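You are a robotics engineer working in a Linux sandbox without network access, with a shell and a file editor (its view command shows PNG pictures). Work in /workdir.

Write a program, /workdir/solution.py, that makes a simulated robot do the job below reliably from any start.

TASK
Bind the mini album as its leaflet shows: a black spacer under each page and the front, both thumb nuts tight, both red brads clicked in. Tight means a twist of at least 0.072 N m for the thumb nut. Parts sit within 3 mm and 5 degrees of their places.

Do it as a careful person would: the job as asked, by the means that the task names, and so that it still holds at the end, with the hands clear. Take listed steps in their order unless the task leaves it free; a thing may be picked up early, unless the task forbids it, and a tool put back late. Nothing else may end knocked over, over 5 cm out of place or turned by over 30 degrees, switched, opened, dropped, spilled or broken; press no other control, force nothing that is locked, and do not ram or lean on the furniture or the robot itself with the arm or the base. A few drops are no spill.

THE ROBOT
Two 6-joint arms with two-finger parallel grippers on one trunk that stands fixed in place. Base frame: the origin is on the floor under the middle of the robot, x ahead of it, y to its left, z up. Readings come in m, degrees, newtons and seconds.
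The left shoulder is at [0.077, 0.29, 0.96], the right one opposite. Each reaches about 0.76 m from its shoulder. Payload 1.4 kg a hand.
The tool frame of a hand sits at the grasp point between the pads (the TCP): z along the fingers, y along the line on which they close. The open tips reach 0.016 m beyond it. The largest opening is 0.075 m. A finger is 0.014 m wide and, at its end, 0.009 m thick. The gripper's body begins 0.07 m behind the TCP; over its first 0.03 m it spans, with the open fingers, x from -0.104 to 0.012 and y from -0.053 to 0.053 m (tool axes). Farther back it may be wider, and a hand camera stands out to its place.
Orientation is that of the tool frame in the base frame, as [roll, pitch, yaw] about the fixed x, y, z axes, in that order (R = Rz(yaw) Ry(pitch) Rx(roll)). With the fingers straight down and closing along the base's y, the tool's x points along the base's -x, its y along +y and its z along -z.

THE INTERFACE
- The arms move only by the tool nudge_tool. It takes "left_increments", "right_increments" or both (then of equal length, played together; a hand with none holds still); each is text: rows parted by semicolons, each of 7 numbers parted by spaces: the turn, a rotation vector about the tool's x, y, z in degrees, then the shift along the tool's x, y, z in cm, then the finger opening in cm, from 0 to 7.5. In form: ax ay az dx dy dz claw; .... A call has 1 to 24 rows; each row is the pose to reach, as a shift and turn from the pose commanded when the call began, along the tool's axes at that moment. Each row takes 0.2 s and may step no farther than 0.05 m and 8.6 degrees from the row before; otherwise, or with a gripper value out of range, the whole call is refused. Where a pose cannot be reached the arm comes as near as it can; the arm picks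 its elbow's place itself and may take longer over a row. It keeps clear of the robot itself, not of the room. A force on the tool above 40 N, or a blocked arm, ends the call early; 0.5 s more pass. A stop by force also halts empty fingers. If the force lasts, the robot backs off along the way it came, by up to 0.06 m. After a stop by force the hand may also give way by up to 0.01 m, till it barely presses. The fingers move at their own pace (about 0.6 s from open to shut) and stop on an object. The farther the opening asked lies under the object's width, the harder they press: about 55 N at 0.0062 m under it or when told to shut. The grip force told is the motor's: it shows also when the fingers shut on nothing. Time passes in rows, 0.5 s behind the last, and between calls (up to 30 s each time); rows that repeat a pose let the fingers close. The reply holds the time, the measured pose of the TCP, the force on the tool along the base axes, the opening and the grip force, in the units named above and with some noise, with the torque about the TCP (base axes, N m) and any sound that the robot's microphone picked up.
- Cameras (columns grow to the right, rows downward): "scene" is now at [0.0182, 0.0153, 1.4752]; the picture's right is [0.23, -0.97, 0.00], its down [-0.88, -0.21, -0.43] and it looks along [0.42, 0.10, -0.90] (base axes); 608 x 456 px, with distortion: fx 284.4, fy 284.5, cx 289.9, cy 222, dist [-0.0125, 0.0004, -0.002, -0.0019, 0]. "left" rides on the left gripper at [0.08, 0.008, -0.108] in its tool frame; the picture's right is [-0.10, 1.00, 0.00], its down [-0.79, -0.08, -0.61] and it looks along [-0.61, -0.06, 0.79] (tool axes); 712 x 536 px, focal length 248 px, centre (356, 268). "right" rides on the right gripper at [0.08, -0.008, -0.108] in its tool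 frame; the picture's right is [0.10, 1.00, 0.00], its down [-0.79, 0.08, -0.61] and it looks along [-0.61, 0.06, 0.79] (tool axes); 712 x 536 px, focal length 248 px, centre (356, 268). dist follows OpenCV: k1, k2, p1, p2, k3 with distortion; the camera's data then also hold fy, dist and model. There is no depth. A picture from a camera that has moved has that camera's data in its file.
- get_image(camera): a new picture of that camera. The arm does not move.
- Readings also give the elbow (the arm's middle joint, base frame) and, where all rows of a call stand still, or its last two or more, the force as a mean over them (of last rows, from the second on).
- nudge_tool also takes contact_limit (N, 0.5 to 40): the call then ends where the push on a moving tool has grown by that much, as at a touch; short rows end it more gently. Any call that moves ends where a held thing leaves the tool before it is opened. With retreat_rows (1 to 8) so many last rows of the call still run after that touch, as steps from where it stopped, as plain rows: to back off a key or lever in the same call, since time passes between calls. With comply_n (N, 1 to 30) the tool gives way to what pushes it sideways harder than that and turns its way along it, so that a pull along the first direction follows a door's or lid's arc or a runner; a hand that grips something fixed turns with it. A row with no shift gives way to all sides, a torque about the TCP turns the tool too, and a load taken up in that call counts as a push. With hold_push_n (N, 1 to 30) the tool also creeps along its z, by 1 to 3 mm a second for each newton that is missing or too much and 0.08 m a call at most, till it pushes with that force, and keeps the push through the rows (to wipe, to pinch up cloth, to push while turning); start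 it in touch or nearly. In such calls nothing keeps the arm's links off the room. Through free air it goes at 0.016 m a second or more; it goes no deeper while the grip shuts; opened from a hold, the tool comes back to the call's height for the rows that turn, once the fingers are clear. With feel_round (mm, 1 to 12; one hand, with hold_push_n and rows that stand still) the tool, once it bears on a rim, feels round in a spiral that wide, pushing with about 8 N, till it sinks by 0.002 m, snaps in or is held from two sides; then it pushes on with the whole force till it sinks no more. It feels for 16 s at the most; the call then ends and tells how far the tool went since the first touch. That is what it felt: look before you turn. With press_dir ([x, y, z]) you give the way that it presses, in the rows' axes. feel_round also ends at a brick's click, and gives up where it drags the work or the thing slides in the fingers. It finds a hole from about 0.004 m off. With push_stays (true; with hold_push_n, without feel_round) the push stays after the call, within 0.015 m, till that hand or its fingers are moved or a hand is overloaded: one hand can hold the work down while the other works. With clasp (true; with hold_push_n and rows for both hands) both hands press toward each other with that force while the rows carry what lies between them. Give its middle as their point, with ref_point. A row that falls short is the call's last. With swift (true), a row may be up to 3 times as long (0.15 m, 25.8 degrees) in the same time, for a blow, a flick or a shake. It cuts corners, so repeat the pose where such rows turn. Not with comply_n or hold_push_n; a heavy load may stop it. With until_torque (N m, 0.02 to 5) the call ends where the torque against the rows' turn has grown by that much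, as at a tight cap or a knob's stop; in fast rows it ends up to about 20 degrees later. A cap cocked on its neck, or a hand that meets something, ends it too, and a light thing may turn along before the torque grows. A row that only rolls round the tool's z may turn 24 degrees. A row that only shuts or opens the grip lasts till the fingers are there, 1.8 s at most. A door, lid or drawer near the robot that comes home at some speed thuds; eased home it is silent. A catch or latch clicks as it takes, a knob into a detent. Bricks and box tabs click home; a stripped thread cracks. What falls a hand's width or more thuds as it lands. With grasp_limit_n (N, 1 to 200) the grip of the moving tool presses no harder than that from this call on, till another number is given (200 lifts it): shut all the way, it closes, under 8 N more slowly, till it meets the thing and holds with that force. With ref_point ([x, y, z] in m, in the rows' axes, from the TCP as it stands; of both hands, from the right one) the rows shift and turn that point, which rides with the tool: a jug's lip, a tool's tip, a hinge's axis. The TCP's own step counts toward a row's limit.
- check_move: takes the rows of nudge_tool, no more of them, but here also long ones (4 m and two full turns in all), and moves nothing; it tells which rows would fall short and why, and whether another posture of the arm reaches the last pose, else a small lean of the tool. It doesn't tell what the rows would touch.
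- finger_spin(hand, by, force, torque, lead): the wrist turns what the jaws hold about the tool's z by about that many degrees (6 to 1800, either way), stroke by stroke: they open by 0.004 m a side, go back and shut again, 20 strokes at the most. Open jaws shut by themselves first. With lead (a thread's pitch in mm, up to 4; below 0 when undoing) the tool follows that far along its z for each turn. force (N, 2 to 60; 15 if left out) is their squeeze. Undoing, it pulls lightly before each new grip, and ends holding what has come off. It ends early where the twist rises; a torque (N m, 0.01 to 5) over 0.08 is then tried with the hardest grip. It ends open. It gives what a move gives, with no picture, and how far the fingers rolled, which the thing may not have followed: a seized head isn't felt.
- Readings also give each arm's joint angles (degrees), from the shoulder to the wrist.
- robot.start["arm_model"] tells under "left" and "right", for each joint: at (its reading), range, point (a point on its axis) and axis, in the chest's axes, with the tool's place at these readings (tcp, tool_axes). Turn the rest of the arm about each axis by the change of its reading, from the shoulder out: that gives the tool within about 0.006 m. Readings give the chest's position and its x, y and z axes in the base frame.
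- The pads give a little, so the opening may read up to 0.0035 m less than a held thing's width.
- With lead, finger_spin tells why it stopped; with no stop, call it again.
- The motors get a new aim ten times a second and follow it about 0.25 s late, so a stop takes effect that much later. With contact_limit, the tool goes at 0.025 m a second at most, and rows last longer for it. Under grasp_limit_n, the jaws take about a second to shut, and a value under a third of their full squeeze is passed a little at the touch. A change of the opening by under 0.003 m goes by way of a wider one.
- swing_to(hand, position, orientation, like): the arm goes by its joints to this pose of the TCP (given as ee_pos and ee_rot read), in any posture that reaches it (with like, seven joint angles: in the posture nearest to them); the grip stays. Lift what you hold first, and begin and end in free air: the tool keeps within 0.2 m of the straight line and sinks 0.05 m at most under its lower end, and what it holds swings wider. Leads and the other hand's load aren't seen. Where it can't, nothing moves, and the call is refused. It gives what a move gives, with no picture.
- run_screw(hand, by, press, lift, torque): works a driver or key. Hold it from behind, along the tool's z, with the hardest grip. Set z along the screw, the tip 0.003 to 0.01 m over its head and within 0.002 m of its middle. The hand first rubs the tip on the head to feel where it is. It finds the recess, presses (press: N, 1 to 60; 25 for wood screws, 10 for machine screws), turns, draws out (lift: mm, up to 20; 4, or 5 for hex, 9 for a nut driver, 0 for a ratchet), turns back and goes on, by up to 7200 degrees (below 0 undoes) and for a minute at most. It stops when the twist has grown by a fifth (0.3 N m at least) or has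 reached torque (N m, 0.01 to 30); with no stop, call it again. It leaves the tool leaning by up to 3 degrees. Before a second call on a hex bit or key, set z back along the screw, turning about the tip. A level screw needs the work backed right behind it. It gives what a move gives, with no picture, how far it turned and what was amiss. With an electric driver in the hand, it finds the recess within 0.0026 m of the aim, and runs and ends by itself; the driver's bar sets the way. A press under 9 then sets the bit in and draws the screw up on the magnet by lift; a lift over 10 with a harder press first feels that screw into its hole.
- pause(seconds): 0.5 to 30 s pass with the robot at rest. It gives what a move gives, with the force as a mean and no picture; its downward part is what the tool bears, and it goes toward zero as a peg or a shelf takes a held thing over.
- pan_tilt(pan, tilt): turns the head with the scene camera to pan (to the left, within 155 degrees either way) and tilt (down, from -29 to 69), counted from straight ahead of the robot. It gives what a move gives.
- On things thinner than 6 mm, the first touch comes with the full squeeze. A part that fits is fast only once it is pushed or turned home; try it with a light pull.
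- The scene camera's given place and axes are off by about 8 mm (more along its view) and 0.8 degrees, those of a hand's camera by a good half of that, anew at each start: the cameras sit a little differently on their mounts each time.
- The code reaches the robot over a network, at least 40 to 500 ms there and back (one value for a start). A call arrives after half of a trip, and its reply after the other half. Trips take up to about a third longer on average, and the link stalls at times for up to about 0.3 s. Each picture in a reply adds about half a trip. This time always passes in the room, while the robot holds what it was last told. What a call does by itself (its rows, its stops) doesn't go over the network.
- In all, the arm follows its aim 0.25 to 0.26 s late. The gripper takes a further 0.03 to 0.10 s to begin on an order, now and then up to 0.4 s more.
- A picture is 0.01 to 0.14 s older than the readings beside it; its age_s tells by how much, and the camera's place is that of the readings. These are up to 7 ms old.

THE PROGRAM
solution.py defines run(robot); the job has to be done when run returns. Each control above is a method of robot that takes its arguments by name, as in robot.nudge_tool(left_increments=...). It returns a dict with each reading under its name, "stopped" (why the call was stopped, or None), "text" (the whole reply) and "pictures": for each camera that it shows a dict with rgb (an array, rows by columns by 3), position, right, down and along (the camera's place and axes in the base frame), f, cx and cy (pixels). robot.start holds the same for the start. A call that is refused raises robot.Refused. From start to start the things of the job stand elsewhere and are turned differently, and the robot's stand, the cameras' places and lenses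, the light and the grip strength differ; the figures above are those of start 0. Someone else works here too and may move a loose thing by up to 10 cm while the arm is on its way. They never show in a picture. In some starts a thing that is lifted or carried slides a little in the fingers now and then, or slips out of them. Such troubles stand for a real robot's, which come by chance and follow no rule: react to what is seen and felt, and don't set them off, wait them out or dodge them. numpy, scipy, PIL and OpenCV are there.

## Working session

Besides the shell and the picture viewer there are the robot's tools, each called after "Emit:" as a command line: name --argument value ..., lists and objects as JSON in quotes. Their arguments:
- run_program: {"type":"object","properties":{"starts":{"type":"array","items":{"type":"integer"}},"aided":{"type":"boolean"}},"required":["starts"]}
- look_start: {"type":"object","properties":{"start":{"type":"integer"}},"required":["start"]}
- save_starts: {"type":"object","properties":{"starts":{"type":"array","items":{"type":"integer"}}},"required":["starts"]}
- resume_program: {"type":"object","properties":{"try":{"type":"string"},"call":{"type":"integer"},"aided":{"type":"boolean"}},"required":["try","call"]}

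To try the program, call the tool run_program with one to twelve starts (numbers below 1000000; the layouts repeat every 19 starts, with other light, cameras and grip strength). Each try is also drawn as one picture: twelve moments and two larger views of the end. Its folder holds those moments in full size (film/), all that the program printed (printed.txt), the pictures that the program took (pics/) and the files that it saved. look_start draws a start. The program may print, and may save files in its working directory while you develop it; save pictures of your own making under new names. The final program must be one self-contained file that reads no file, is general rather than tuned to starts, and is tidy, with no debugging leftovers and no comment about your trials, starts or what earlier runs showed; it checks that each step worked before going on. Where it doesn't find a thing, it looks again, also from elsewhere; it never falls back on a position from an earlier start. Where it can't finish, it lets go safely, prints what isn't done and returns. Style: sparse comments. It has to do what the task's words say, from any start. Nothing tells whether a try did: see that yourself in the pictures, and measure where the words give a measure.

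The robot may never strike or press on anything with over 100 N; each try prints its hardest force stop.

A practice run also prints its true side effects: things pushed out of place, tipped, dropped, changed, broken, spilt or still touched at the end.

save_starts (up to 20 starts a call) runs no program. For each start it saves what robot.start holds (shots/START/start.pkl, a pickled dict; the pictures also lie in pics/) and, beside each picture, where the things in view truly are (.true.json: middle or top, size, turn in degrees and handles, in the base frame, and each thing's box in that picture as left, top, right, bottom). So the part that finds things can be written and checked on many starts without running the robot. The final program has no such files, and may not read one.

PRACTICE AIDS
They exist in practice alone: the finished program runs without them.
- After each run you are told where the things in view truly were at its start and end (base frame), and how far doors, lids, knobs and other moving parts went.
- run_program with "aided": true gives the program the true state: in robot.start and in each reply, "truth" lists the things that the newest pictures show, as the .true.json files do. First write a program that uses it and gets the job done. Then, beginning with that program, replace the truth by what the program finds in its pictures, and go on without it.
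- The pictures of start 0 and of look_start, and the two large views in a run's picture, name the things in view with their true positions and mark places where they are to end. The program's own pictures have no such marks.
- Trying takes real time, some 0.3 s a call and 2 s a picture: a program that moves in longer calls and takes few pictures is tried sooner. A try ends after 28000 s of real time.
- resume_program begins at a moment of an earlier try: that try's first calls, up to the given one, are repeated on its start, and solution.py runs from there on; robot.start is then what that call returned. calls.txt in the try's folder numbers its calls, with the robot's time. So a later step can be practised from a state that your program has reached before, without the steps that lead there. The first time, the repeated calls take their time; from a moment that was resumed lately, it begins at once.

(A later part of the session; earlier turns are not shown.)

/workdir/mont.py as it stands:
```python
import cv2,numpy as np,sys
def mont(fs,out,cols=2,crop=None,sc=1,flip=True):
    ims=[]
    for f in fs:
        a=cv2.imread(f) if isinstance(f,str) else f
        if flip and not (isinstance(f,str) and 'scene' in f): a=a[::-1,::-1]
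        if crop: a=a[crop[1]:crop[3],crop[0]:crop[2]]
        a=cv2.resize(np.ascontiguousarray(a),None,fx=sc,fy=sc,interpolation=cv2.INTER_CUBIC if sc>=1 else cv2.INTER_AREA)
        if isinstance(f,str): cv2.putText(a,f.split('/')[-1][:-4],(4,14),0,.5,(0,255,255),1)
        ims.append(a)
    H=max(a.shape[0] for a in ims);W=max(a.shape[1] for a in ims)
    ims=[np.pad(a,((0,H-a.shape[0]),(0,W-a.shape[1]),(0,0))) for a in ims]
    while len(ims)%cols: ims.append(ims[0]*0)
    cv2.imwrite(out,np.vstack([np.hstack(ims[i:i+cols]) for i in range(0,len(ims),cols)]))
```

View /workdir/v/a.png

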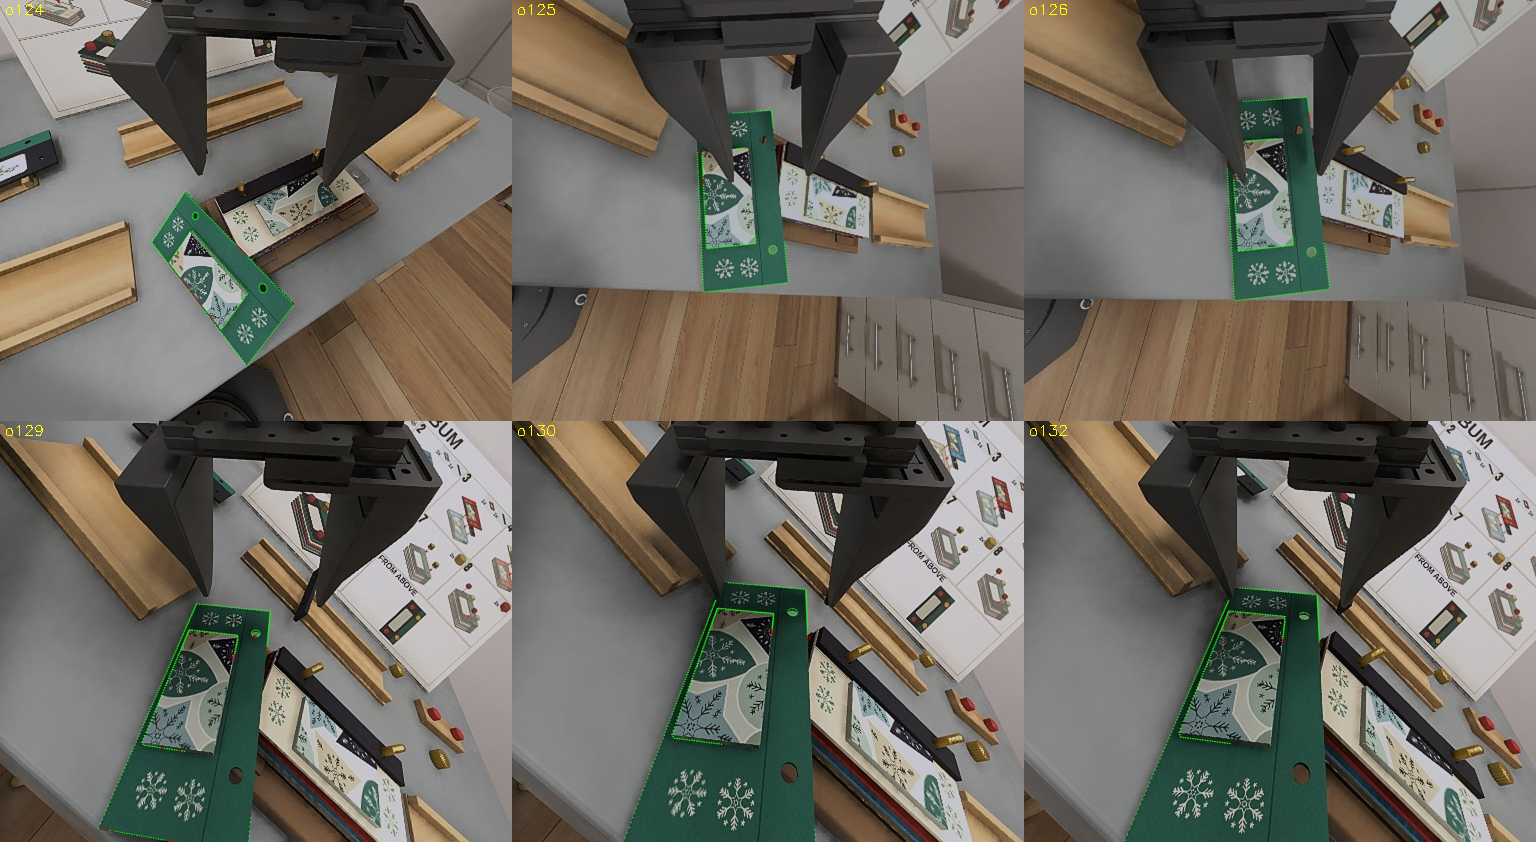

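```bash
cd /workdir && ls runs/032_start233/pics | grep png | tr '\n' ' '; python3 - <<'E'
from mont import mont
import glob
P=sorted([p for p in glob.glob('runs/032_start233/pics/*.png') if 'scene' not in p and '/000' not in p])
mont(P[:8],'v/a.png',4,None,.55,False)
mont(['runs/032_start237/o%03d.jpg'%n for n in (119,120,121,123,124,133)],'v/b.png',3,None,.5,False)
E
```

```text
000_left.png 000_right.png 000_scene.png 004_scene.png 007_left.png 009_left.png 012_left.png 018_left.png 022_left.png 028_right.png 030_right.png 033_right.png 035_right.png 038_right.png 041_right.png 043_right.png 046_right.png 048_right.png 051_right.png 054_right.png 056_right.png 059_right.png 061_right.png 064_right.png 
```

View /workdir/v/a.png

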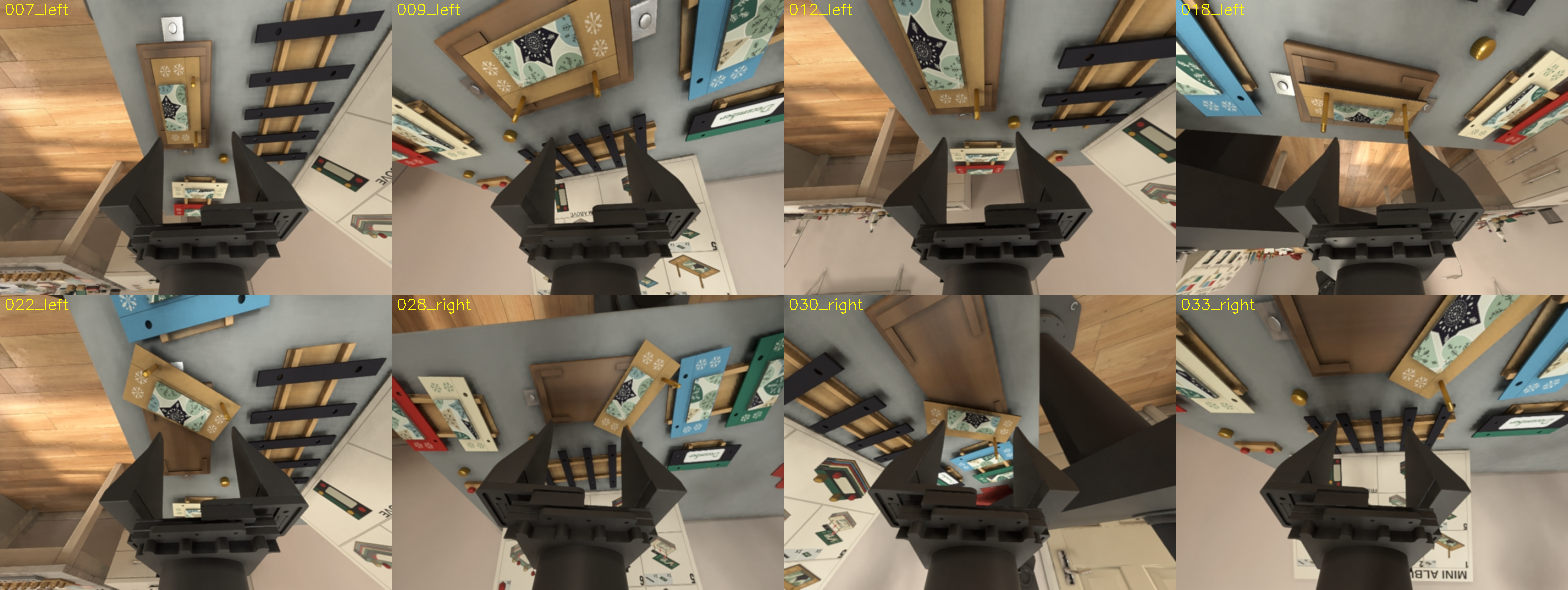

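View /workdir/v/b.png

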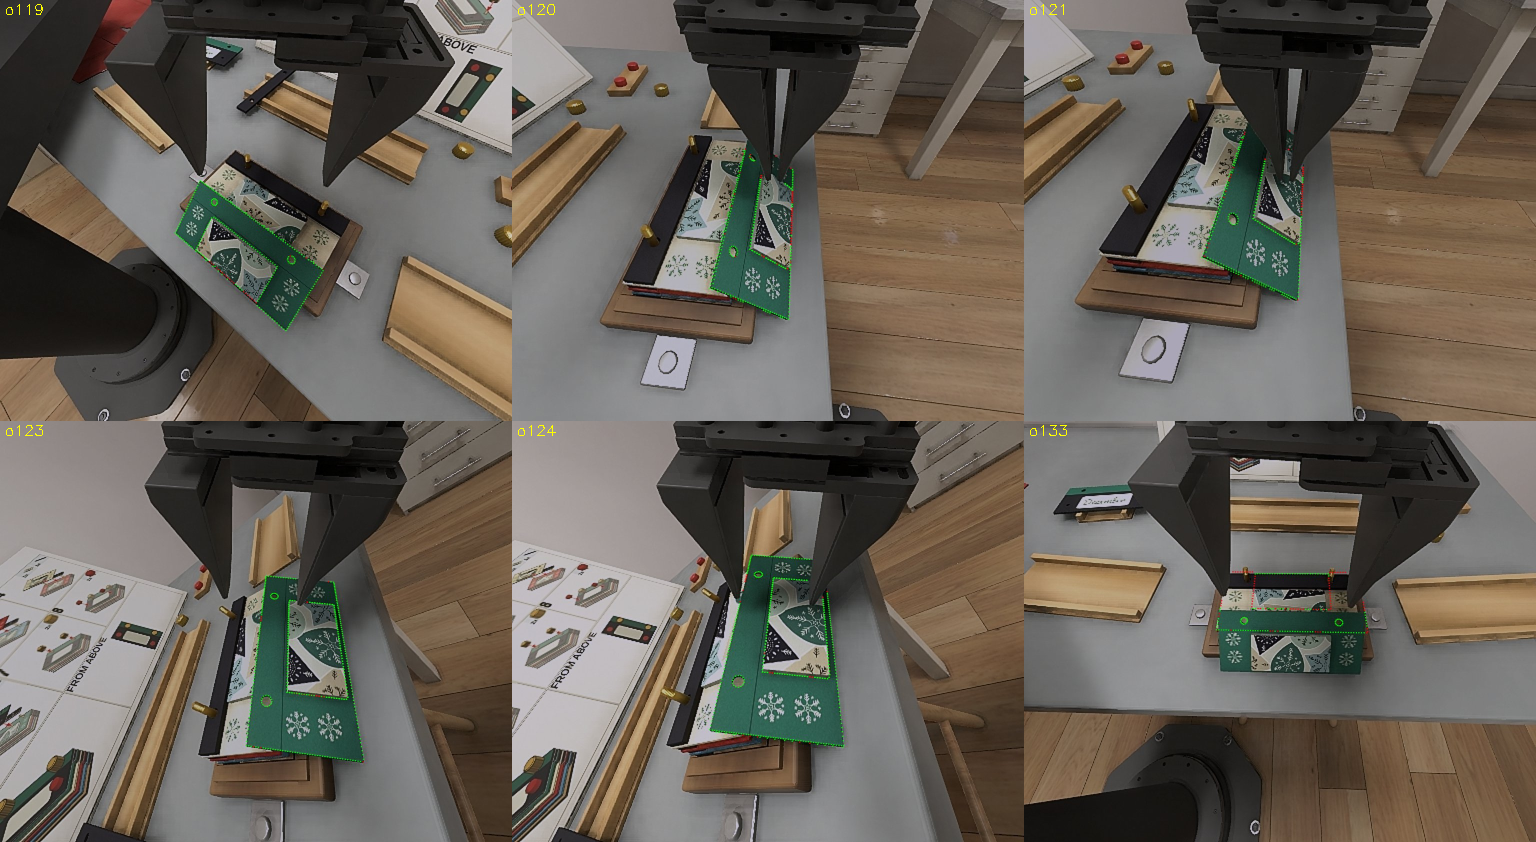

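```bash
cd /workdir && cat src/b_vision.py
```

```text
# ---------------------------------------------------------------- the parts (mm; z = 0 is the top face)

COLOURS = dict(
    table=(1, 1, 1), blue=(.63, 1, 1.25), green=(.28, .6, .51), red=(1.25, .32, .28), cream=(1.65, 1.53, 1.31),
    black=(.26, .245, .275), label=(1.5, 1.5, 1.42), kraft=(1.25, .98, .62), walnut=(.88, .66, .51),
    pine=(1.15, .9, .64), brass=(.95, .72, .27), photo=(1.05, 1.13, 1.05), hole=(.15, .14, .13))

# A convex solid or flat mark. Its outline is sought where `colour` ends (side 1) or where `around` ends (side -1).
Shape = namedtuple('Shape', 'points colour side around weight')


def shape(points, colour, side=1, around=None, weight=1.0):
    return Shape(np.asarray(points, float) * MM, colour, side, around, weight)


def placed(shapes, T, weight=1.0):
    return [s._replace(points=apply(T, s.points), weight=s.weight * weight) for s in shapes]


def box(x0, x1, y0, y1, z0, z1, bevel=0.0):
    flat = [(x, y) for x in (x0, x1) for y in (y0 + bevel, y1 - bevel)]
    flat += [(x, y) for x in (x0 + bevel, x1 - bevel) for y in (y0, y1)] if bevel else []
    return [(x, y, z) for x, y in flat for z in {z0, z1}]


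def lathe(x, y, profile):
    angles = np.arange(24) * np.pi / 12
    return [(x + r * np.cos(a), y + r * np.sin(a), z) for r, z in profile for a in angles]


HALF_LENGTH, HALF_WIDTH, HOLE_X, HOLE_Y = 62.45, 29.0, 40.0, 20.5
BRAD_X, BRAD_Y = 49.0, -13.0
CARD, STRIP, COVER = 2.0, 4.0, 3.0
PANEL, PANEL_WIDTH, PANEL_Y = 3.7, 33.85, -7.975
POST, HOLDER_DEPTH = 39.3, 14.3
BLOCK, BLOCK_X, BRAD_HEIGHT, PIN = 10.0, 25.0, 9.8, 5.0
TIP = 16.0


def holes(x, y, radius, around):
    return [shape(lathe(s * x, y, [(radius, 0)]), 'hole', -1, around, 2.0) for s in (-1, 1)]


def plate(half_length, half_width, thickness, colour):
    """The whole plate and its top face, since the edges of both show."""
    return [shape(box(-half_length, half_length, -half_width, half_width, z, 0), colour) for z in (-thickness, 0)]


def panel(colour):
    return shape(box(-33.85, 33.85, PANEL_Y - PANEL_WIDTH / 2, PANEL_Y + PANEL_WIDTH / 2, 0, PANEL), 'photo', -1, colour, 0.5)


def page_model(colour):
    return [*plate(HALF_LENGTH, HALF_WIDTH, CARD, colour), *holes(HOLE_X, HOLE_Y, 3, colour), panel(colour)]


def front_model():
    return [*plate(HALF_LENGTH, 28.85, COVER, 'black'),
            shape(box(-HALF_LENGTH, HALF_LENGTH, 11.3, 28.85, 0, 0), 'green'),
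            shape(box(-35.2, 35.2, -23.25, 5.05, 0, 0, 2.7), 'label'),
            *holes(HOLE_X, 20.4, 2.95, 'green'), *holes(BRAD_X, BRAD_Y, 2.2, 'black')]


def spacer_model():
    return [*plate(62.2, 7.9, STRIP, 'black'), *holes(HOLE_X, 0, 3, 'black')]


def posts(foot):
    profile = [(2.25, foot), (2.5, POST - 1.6), (1.2, POST)]
    return [shape(lathe(s * HOLE_X, HOLE_Y, profile), 'brass', weight=2.0) for s in (-1, 1)]


def back_model():
    layers = ((1.8, -3.05), (.55, -3.6), (0, -4.85), (0, 1.3 - HOLDER_DEPTH), (1.3, -HOLDER_DEPTH))
    holder = [p for i, z in layers for p in box(i - 77.5, 77.5 - i, i - 44, 44 - i, z, z, 1.4 - .6 * i)]
    return [shape(holder, 'walnut', 1, 'table'),
            shape(box(-HALF_LENGTH, HALF_LENGTH, -HALF_WIDTH, HALF_WIDTH, 0, 0), 'kraft'), panel('kraft')]


def nut_model():
    return [shape(lathe(0, 0, [(9, 0), (9, 10.8), (5.4, 13.3)]), 'brass')]


def brad_model():
    return [shape(lathe(0, 0, [(7.1, 0), (7.1, 8), (4.6, BRAD_HEIGHT)]), 'red')]


def block_model(brads):
    pegs = [s for x in (-BLOCK_X, BLOCK_X)[:brads] for s in placed(brad_model(), pose((x * MM, 0, 0)))]
    return plate(40, 15, BLOCK, 'pine') + pegs


def gripper_model(width):
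    """Fingers and body in the tool frame; only the fingertips are true enough to measure by."""
    tip = box(-5.9, 5.9, 0, 2.65, TIP, TIP) + box(-27.2, 6.2, 0, 7.2, -11, -11)
    root = box(-26, 7, 0, 8, -9, -9) + box(-55, -55, 0, 20, -60, -47) + box(2, 12, 0, 27, -68, -58) + [(2, 31, -50)]
    fingers = [shape((np.array(part) + (0, width / 2 / MM + .2, 0)) * (1, s, 1), 'black', side)
               for part, side in ((tip, 1), (root, 0)) for s in (-1, 1)]
    return fingers + [shape(box(-104, 14, -53, 53, -100, -70), 'black', 0)]


# ---------------------------------------------------------------- pictures

def tone(rgb):
    """Brightness and two hues, scaled so that a distance of 1 is a usual scatter of one material."""
    g = np.log(np.asarray(rgb, np.float32) + .15)
    hue = g[..., ::2] - g[..., 1:2]
    hue /= np.sqrt(1 + (hue ** 2).sum(-1, keepdims=True) / .36)
    return np.concatenate([g.mean(-1, keepdims=True) / .3, hue / .11], -1)


TONES = {name: tone(rgb) for name, rgb in COLOURS.items()}


def fill_hull(mask, pixels, grow=0):
    hull = cv2.convexHull(np.round(np.clip(pixels, -2000, 2000) * 8).astype(np.int32))
    cv2.fillConvexPoly(mask, hull, 1, shift=3)
    if grow:
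        cv2.polylines(mask, [hull], True, 1, 2 * grow, shift=3)


def camera_of(picture):
    axes = np.array([picture['right'], picture['down'], picture['along']], float).T
    return pose(picture['position'], Rotation.from_matrix(axes).as_rotvec())


class View:
    """A picture with its camera's pose, in colours relative to the grey of the table."""

    def __init__(self, picture, camera):
        self.picture = picture
        self.raw = np.asarray(picture['rgb'], np.float32)
        self.camera, self.link = camera, None
        self.f = np.array([picture['f'], picture.get('fy', picture['f'])])
        self.centre = np.array([picture['cx'], picture['cy']], float)
        self.dist = picture.get('dist')
        self.hidden = np.zeros(self.raw.shape[:2], np.uint8)
        self.grey = np.full(3, 120, np.float32)
        self.rgb = self.raw / self.grey

    def pixels(self, points):
        """Pixels of points given in the camera's frame."""
        q = points[..., :2] / np.maximum(points[..., 2:], 1e-3)
        if self.dist is not None:
            k1, k2, p1, p2, k3 = self.dist
            x, y = np.moveaxis(np.clip(q, -2.5, 2.5), -1, 0)
            r = x * x + y * y
            q = np.stack([x * k + 2 * p1 * x * y + p2 * (r + 2 * x * x),
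                          y * k + 2 * p2 * x * y + p1 * (r + 2 * y * y)], -1)
        return q * self.f + self.centre

    def project(self, points):
        return self.pixels(apply(inv(self.camera), points))

    def sample(self, pixels):
        """Colours at a grid of pixels, and whether they can be seen."""
        u = np.asarray(pixels, np.float32)
        rgb = cv2.remap(self.rgb, u, None, cv2.INTER_CUBIC, borderMode=cv2.BORDER_REPLICATE)
        return np.maximum(rgb, 0), cv2.remap(self.hidden, u, None, cv2.INTER_NEAREST, borderValue=1) == 0

    def hide(self, shapes, T, grow=2):
        for s in shapes:
            fill_hull(self.hidden, self.project(apply(T, s.points)), grow)

    def plan(self, centre, radius, step):
        """The level plane through centre as seen from above: colours, visibility and points."""
        ticks = np.arange(-int(radius / step), int(radius / step) + 1) * step
        x, y = np.meshgrid(ticks, ticks)
        points = np.dstack([x, y, 0 * x]) + centre
        return (*self.sample(self.project(points)), points)

    def balance(self, centre, radius, usual=None):
        """Takes the commonest grey round a place for the table's; not one far from the usual, if that is known."""
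        self.grey = self.grey if usual is None else usual
        self.rgb = self.raw / self.grey
        rgb, seen, _ = self.plan(centre, radius, radius / 50)
        rgb = rgb[seen]
        t = tone(rgb)
        least, most, tinge = (.45, 9, 2.2) if usual is None else (.7, 1.35, .7)
        grey = (abs(t[:, 1:]).max(1) < tinge) & (rgb.mean(1) > least) & (rgb.mean(1) < most)
        if grey.sum() > 100:
            rgb, t = rgb[grey], t[grey] * (1.5, 2.5, 2.5)
            seeds = t[::max(len(t) // 150, 1)]
            near = ((t[None] - seeds[:, None]) ** 2).sum(-1) < 1
            self.grey = self.grey * np.median(rgb[near[near.sum(1).argmax()]], axis=0)
            self.rgb = self.raw / self.grey
        return self


# ---------------------------------------------------------------- finding and measuring

Fit = namedtuple('Fit', 'T info score seen')


def outline(view, shapes, T):
    """Points on the visible outlines (in the model's frame), with their outward normals in the picture."""
    covered = view.hidden.copy()
    found = []
    for s in reversed(shapes):
        u = view.pixels(apply(T, s.points))
        a = cv2.convexHull(u.astype(np.float32), returnPoints=False).ravel()
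        if s.side and len(a) > 2:
            b = np.roll(a, -1)
            length = norm(u[b] - u[a], axis=1) + 1e-9
            ends = np.r_[0, np.cumsum(length)]
            at = np.linspace(0, ends[-1], int(np.clip(ends[-1] / 2.5, 14, 400)), endpoint=False)
            k = np.searchsorted(ends, at, 'right') - 1
            part = ((at - ends[k]) / length[k])[:, None]
            points = s.points[a[k]] * (1 - part) + s.points[b[k]] * part
            along = ((u[b] - u[a]) / length[:, None])[k]
            normals = along[:, ::-1] * (1, -1)
            normals *= np.sign((normals * (u[a[k]] - u.mean(0))).sum(1))[:, None] * s.side
            v = view.pixels(apply(T, points)).astype(np.float32)
            free = cv2.remap(covered, v[None], None, cv2.INTER_NEAREST, borderValue=1)[0] == 0
            found.append((s, points[free], normals[free]))
        fill_hull(covered, u, 1)
    return found


def trace(view, s, pixels, normals, reach):
    """How far along each normal the shape's edge lies, and how sure that is."""
    steps = np.arange(-reach - 2, reach + 2.1, .5)
    rgb, seen = view.sample(pixels[:, None] + steps[:, None] * normals[:, None])
    rgb = uniform_filter1d(rgb, 3, axis=0, mode='nearest') if len(rgb) > 30 else rgb
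    slope = norm(rgb[:, 5:-3] - rgb[:, 3:-5], axis=-1)
    inside, outside = tone(rgb[:, :-8]), tone(rgb[:, 8:])
    own = TONES[s.colour if s.side > 0 else s.around]
    own = (own + np.median(inside[:, :len(steps) // 2 - 4].reshape(-1, 3), axis=0)) / 2
    like = [1 / (1 + (((t - own) * (.7, 1, 1)) ** 2).sum(-1) / 3) for t in (inside, outside)]
    strength = np.minimum(slope / (rgb[:, 4:-4].mean(-1) + .2), .35) + .1 * slope
    alone = s.side > 0 and s.around is not None
    score = strength * like[0] * np.clip((4 if alone else 2) * (like[0] - like[1]) + (not alone), .05, 1.5)
    score *= np.exp(-(steps[4:-4] / reach) ** 2) * seen[:, :-8] * seen[:, 8:]
    peak = (slope[:, 1:-1] >= slope[:, :-2]) & (slope[:, 1:-1] >= slope[:, 2:])
    score = score[:, 1:-1] * peak
    row, k = np.arange(len(rgb)), score.argmax(1)
    a, b, c = slope[row, k], slope[row, k + 1], slope[row, k + 2]
    offset = steps[k + 5] + .25 * (a - c) / np.minimum(a - 2 * b + c, -1e-6)
    return offset, np.clip((score[row, k] - .03) / .15, 0, 1)


def fit(view, shapes, start, sigma, reaches=(5, 4, 3, 2, 1.5)):
    """Moves a model from `start` (give or take sigma, along its own axes) onto the edges in the picture."""
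    base = inv(view.camera) @ start
    x = np.zeros(6)
    info, score, seen = np.zeros((6, 6)), 0.0, 0
    for reach in reaches:
        T = base @ pose(x[:3], x[3:])
        rows = []
        for s, points, normals in outline(view, shapes, T):
            if len(points) > 2:
                u = view.pixels(apply(T, points))
                offset, sure = trace(view, s, u, normals, reach)
                rows.append(np.c_[points, normals, offset, sure, np.full(len(u), s.weight)])
        if not rows:
            break
        points, normals, offset, sure, weight = np.split(np.vstack(rows), [3, 5, 6, 7], axis=1)
        offset, sure, weight = offset.ravel(), sure.ravel(), weight.ravel()
        u = view.pixels(apply(T, points))
        J = np.stack([((view.pixels(apply(T @ pose(d[:3], d[3:]), points)) - u) * normals).sum(1)
                      for d in np.eye(6) * 1e-5], 1) / 1e-5
        step = np.zeros(6)
        for width in (1.5 * reach, reach, max(.7 * reach, 1.3), max(.5 * reach, 1.3)):
            miss = offset - J @ step
            w = sure * weight * np.maximum(1 - (miss / width) ** 2, 0) ** 2
            info = J.T @ (J * w[:, None])
            step = np.linalg.solve(info + np.diag(sigma ** -2.0), J.T @ (w * offset) - x / sigma ** 2)
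        x = twist(pose(x[:3], x[3:]) @ pose(step[:3], step[3:]))
        score, seen = np.average((sure > .3) & (abs(miss) < 1), weights=weight), len(u)
    return Fit(start @ pose(x[:3], x[3:]), info, score, seen)


def paint(shapes, yaw, step, n):
    """A model's top view, 2n + 1 cells wide: a mask for each of its colours, and one for what borders on them."""
    top = np.full((2 * n + 1, 2 * n + 1), -1)
    for k, s in enumerate(shapes):
        mask = np.zeros(top.shape, np.uint8)
        fill_hull(mask, apply(level((0, 0, 0), yaw), s.points)[:, :2] / step + n)
        top[mask > 0] = k
    names = sorted({s.colour for s in shapes if s.side > 0})
    masks = {name: np.isin(top, [k for k, s in enumerate(shapes) if s.colour == name]) for name in names}
    body = sum(masks.values()).astype(np.uint8)
    return masks, cv2.dilate(body, np.ones((5, 5), np.uint8)) - body


def search(view, shapes, centre, radius, yaws, count=1, step=2 * MM, apart=20 * MM):
    """Level poses near centre at which the model's top view matches the picture, best first."""
    size = max(norm(s.points[:, :2], axis=1).max() for s in shapes) + 6 * MM
    rgb, seen, points = view.plan(centre, radius + size, step)
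    tones = tone(rgb)
    likeness = {name: np.where(seen, 1 / (1 + (((tones - TONES[name]) * (.8, 1, 1)) ** 2).sum(-1) / 4) - .4, 0).astype(np.float32)
                for name in {s.colour for s in shapes if s.side > 0}}
    best, best_yaw = np.full(seen.shape, -9.0), np.zeros(seen.shape)
    for yaw in yaws:
        masks, rim = paint(shapes, yaw, step, int(size / step))
        whole = sum(np.sqrt(mask.sum()) for mask in masks.values())
        total = 0
        for name, mask in masks.items():
            kernel = mask / np.sqrt(max(mask.sum(), 1)) / whole - .4 * rim / rim.sum() * (name == shapes[0].colour)
            total = total + cv2.filter2D(likeness[name], -1, kernel.astype(np.float32), borderType=cv2.BORDER_CONSTANT)
        best_yaw[total > best] = yaw
        best = np.maximum(best, total)
    best[norm(points - centre, axis=-1) > radius] = -9
    found = []
    for _ in range(count):
        k = np.unravel_index(best.argmax(), best.shape)
        found.append((best[k], level(points[k], best_yaw[k])))
        best[norm(points - points[k], axis=-1) < apart] = -9
    return found


def agreement(view, shapes, T):
    """The share of its area in which the picture bears out a model's colour, for the worst of its colours."""
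    n = int(max(norm(s.points[:, :2], axis=1).max() for s in shapes) / MM) + 1
    shares = [1.0]
    for name, mask in paint(shapes, 0, MM, n)[0].items():
        y, x = np.nonzero(cv2.erode(mask.astype(np.uint8), np.ones((5, 5), np.uint8)))
        height = max(s.points[:, 2].max() for s in shapes if s.colour == name)
        rgb, seen = view.sample(view.project(apply(T, np.c_[(x - n) * MM, (y - n) * MM, 0 * x + .7 * height]))[None])
        shares.append(np.mean(norm((tone(rgb[seen]) - TONES[name]) * (.5, 1, 1), axis=-1) < 1.8) if seen.any() else 0)
    return min(shares)


def hue(rgb):
    rgb = np.asarray(rgb) + .04
    return np.log(rgb[..., ::2] / rgb[..., 1:2])


def lock_on(view, shapes, T, shifts):
    """The shifted pose at which a small coloured thing covers most of its hue, and the share that it covers."""
    points = apply(T, shapes[0].points)
    mask = np.zeros_like(view.hidden)
    fill_hull(mask, view.project(points))
    inside = np.argwhere(mask)[:, ::-1]
    if len(inside) < 12:
        return T, 0.0
    inside = inside[np.linspace(0, len(inside) - 1, min(len(inside), 400)).astype(int)]
    moves = view.project(points.mean(0) + shifts) - view.project(points.mean(0))
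    rgb, seen = view.sample(inside + moves[:, None])
    own = hue(COLOURS[shapes[0].colour])
    along, across = np.moveaxis(hue(rgb) @ np.c_[own, own[::-1] * (1, -1)] / (own @ own), -1, 0)
    like = np.clip((along - .4) / .3, 0, 1) * np.clip((.75 - abs(across)) / .3, 0, 1)
    k = ((like - .5) * seen).sum(1).argmax()
    return moved(T, shifts[k]), (like * seen)[k].sum() / max(seen[k].sum(), len(inside) / 4)


def sideways(radius):
    ticks = np.linspace(-radius, radius, 19)
    return np.array([(x, y, 0) for x in ticks for y in ticks])


def upward(least, most):
    return np.outer(np.arange(least, most, .25 * MM), (0, 0, 1))


def gauge(view, shapes, T):
    """Measures a small thing's direction, and its distance by its size; also gives the share that has its hue."""
    middle = apply(T, shapes[0].points).mean(0)
    along = middle - view.camera[:3, 3]
    right = np.cross(view.camera[:3, 1], along)
    axes = np.c_[right, np.cross(along, right), along]
    frame = pose(middle)
    frame[:3, :3] = axes / norm(axes, axis=0)
    guess, share = lock_on(view, shapes, T, sideways(6 * MM) @ frame[:3, :3].T)
    starts = [moved(frame, (guess - T)[:3, 3]) @ pose((0, 0, depth * MM)) for depth in (0, -9, 9)]
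    fits = [fit(view, placed(shapes, inv(frame) @ T), start, spread(2, 8, .2, .1), (3, 3, 2, 1.5, 1.5)) for start in starts]
    best = best_of(fits)
    place = np.mean([f.T[:3, 3] for f in fits if f.score > best.score - .06], axis=0)
    return best._replace(T=moved(T, place - middle)), share


def table_round(view, shapes, T):
    """Near 1 where bare table shows round a thing, as it does not round a picture of it."""
    way = np.c_[np.cos(ALL_ROUND), np.sin(ALL_ROUND), 0 * ALL_ROUND]
    ring = way / abs(way).max(1)[:, None] * (np.ptp(shapes[0].points, axis=0) / 2 + 14 * MM)
    rgb, seen = view.sample(view.project(apply(T, ring))[None])
    grey = norm((tone(rgb[seen]) - TONES['table']) * (.7, 1, 1), axis=-1) < .8
    return np.clip((grey.sum() + 1) / (seen.sum() + 1) / .4, .15, 1)


def spot(view, shapes, centre, radius, count, on_table):
    """Places where a thing may lie, each with its merit."""
    size = np.ptp(shapes[0].points, axis=0)
    lift = shapes[0].points[:, 2].max() / 2
    yaws, step = (np.arange(0, 360, 9) * DEG, 3 * MM) if size[0] > 1.5 * size[1] else ([0], 2 * MM)
    matches = search(view, shapes, centre + (0, 0, lift), radius, yaws, 8 * count, step, 34 * MM)
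    matches = [(score * (table_round(view, shapes, T) if on_table else 1), T) for score, T in matches]
    places = []
    for score, T in sorted(matches, key=lambda match: -match[0])[:count]:
        found = fit(view, shapes, moved(T, (0, 0, -lift)), spread(5, 2, .3, 5), (5, 4, 3, 2, 1.5))
        places.append((score * found.score * (.15 + agreement(view, shapes, found.T)), found.T))
    return places


def measure(view, shapes, guess, radius=0.0, turn=12):
    """A fit from the guess, or from the best match within radius and so many degrees of it."""
    if radius:
        yaws = yaw_of(guess) + np.arange(-turn, turn + 1, 4) * DEG
        guess = search(view, shapes, guess[:3, 3], radius, yaws)[0][1] @ inv(level(guess[:3, 3], yaw_of(guess))) @ guess
        guess = fit(view, shapes, guess, spread(6, 8, 3, 4), (12, 10, 8, 6, 4, 3)).T
    return fit(view, shapes, guess, spread(3, 3, 1.5, 2), (7, 5, 4, 3, 2, 1.5))


def settle(view, shapes, found):
    """Tries a fit again from close by, since it may have caught on an edge next to the right one."""
    for shift in np.vstack([np.diag([3.5, 3.5, 5]), -np.diag([3.5, 3.5, 5])])[[0, 3, 1, 4, 2, 5]] * MM:
        if .4 < found.score < .95:
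            other = fit(view, shapes, found.T @ pose(shift), spread(3, 3, 1.5, 2), (4, 3, 2, 1.5))
            found = other if other.score > found.score + .03 and other.seen > .85 * found.seen else found
    return found


def find_aslant(view, shapes, centre, radius):
    """Poses near centre of a flat thing that may lean on something, best first."""
    leans = np.array([(0, 0, 0), (14, 0, 0), (-14, 0, 0), (0, 14, 0), (0, -14, 0)]) * DEG
    places = []
    for _, T in search(view, shapes, centre, radius, ALL_ROUND, 4, 3 * MM, 25 * MM):
        starts = [T @ flip @ pose(turn=lean) for flip in FLIPS for lean in leans]
        found = best_of(fit(view, shapes, start, spread(8, 12, 10, 6), (14, 11, 8, 6, 4, 3, 2)) for start in starts)
        found = settle(view, shapes, measure(view, shapes, found.T))
        places.append((found.score * agreement(view, shapes, found.T) * (found.seen > 100), found.T))
    return [T for merit, T in sorted(places, key=lambda place: -place[0]) if merit > .55]


def face_up(view, shapes, T):
    """Whether a page's raised picture shows; true of things that have none."""
    marks = [s for s in shapes if s.colour == 'photo']
    return not marks or fit(view, marks, T, spread(.5, .5, .5, .5), (2, 1.5)).score > .2


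def best_of(fits):
    return max(fits, key=lambda f: f.score)
```

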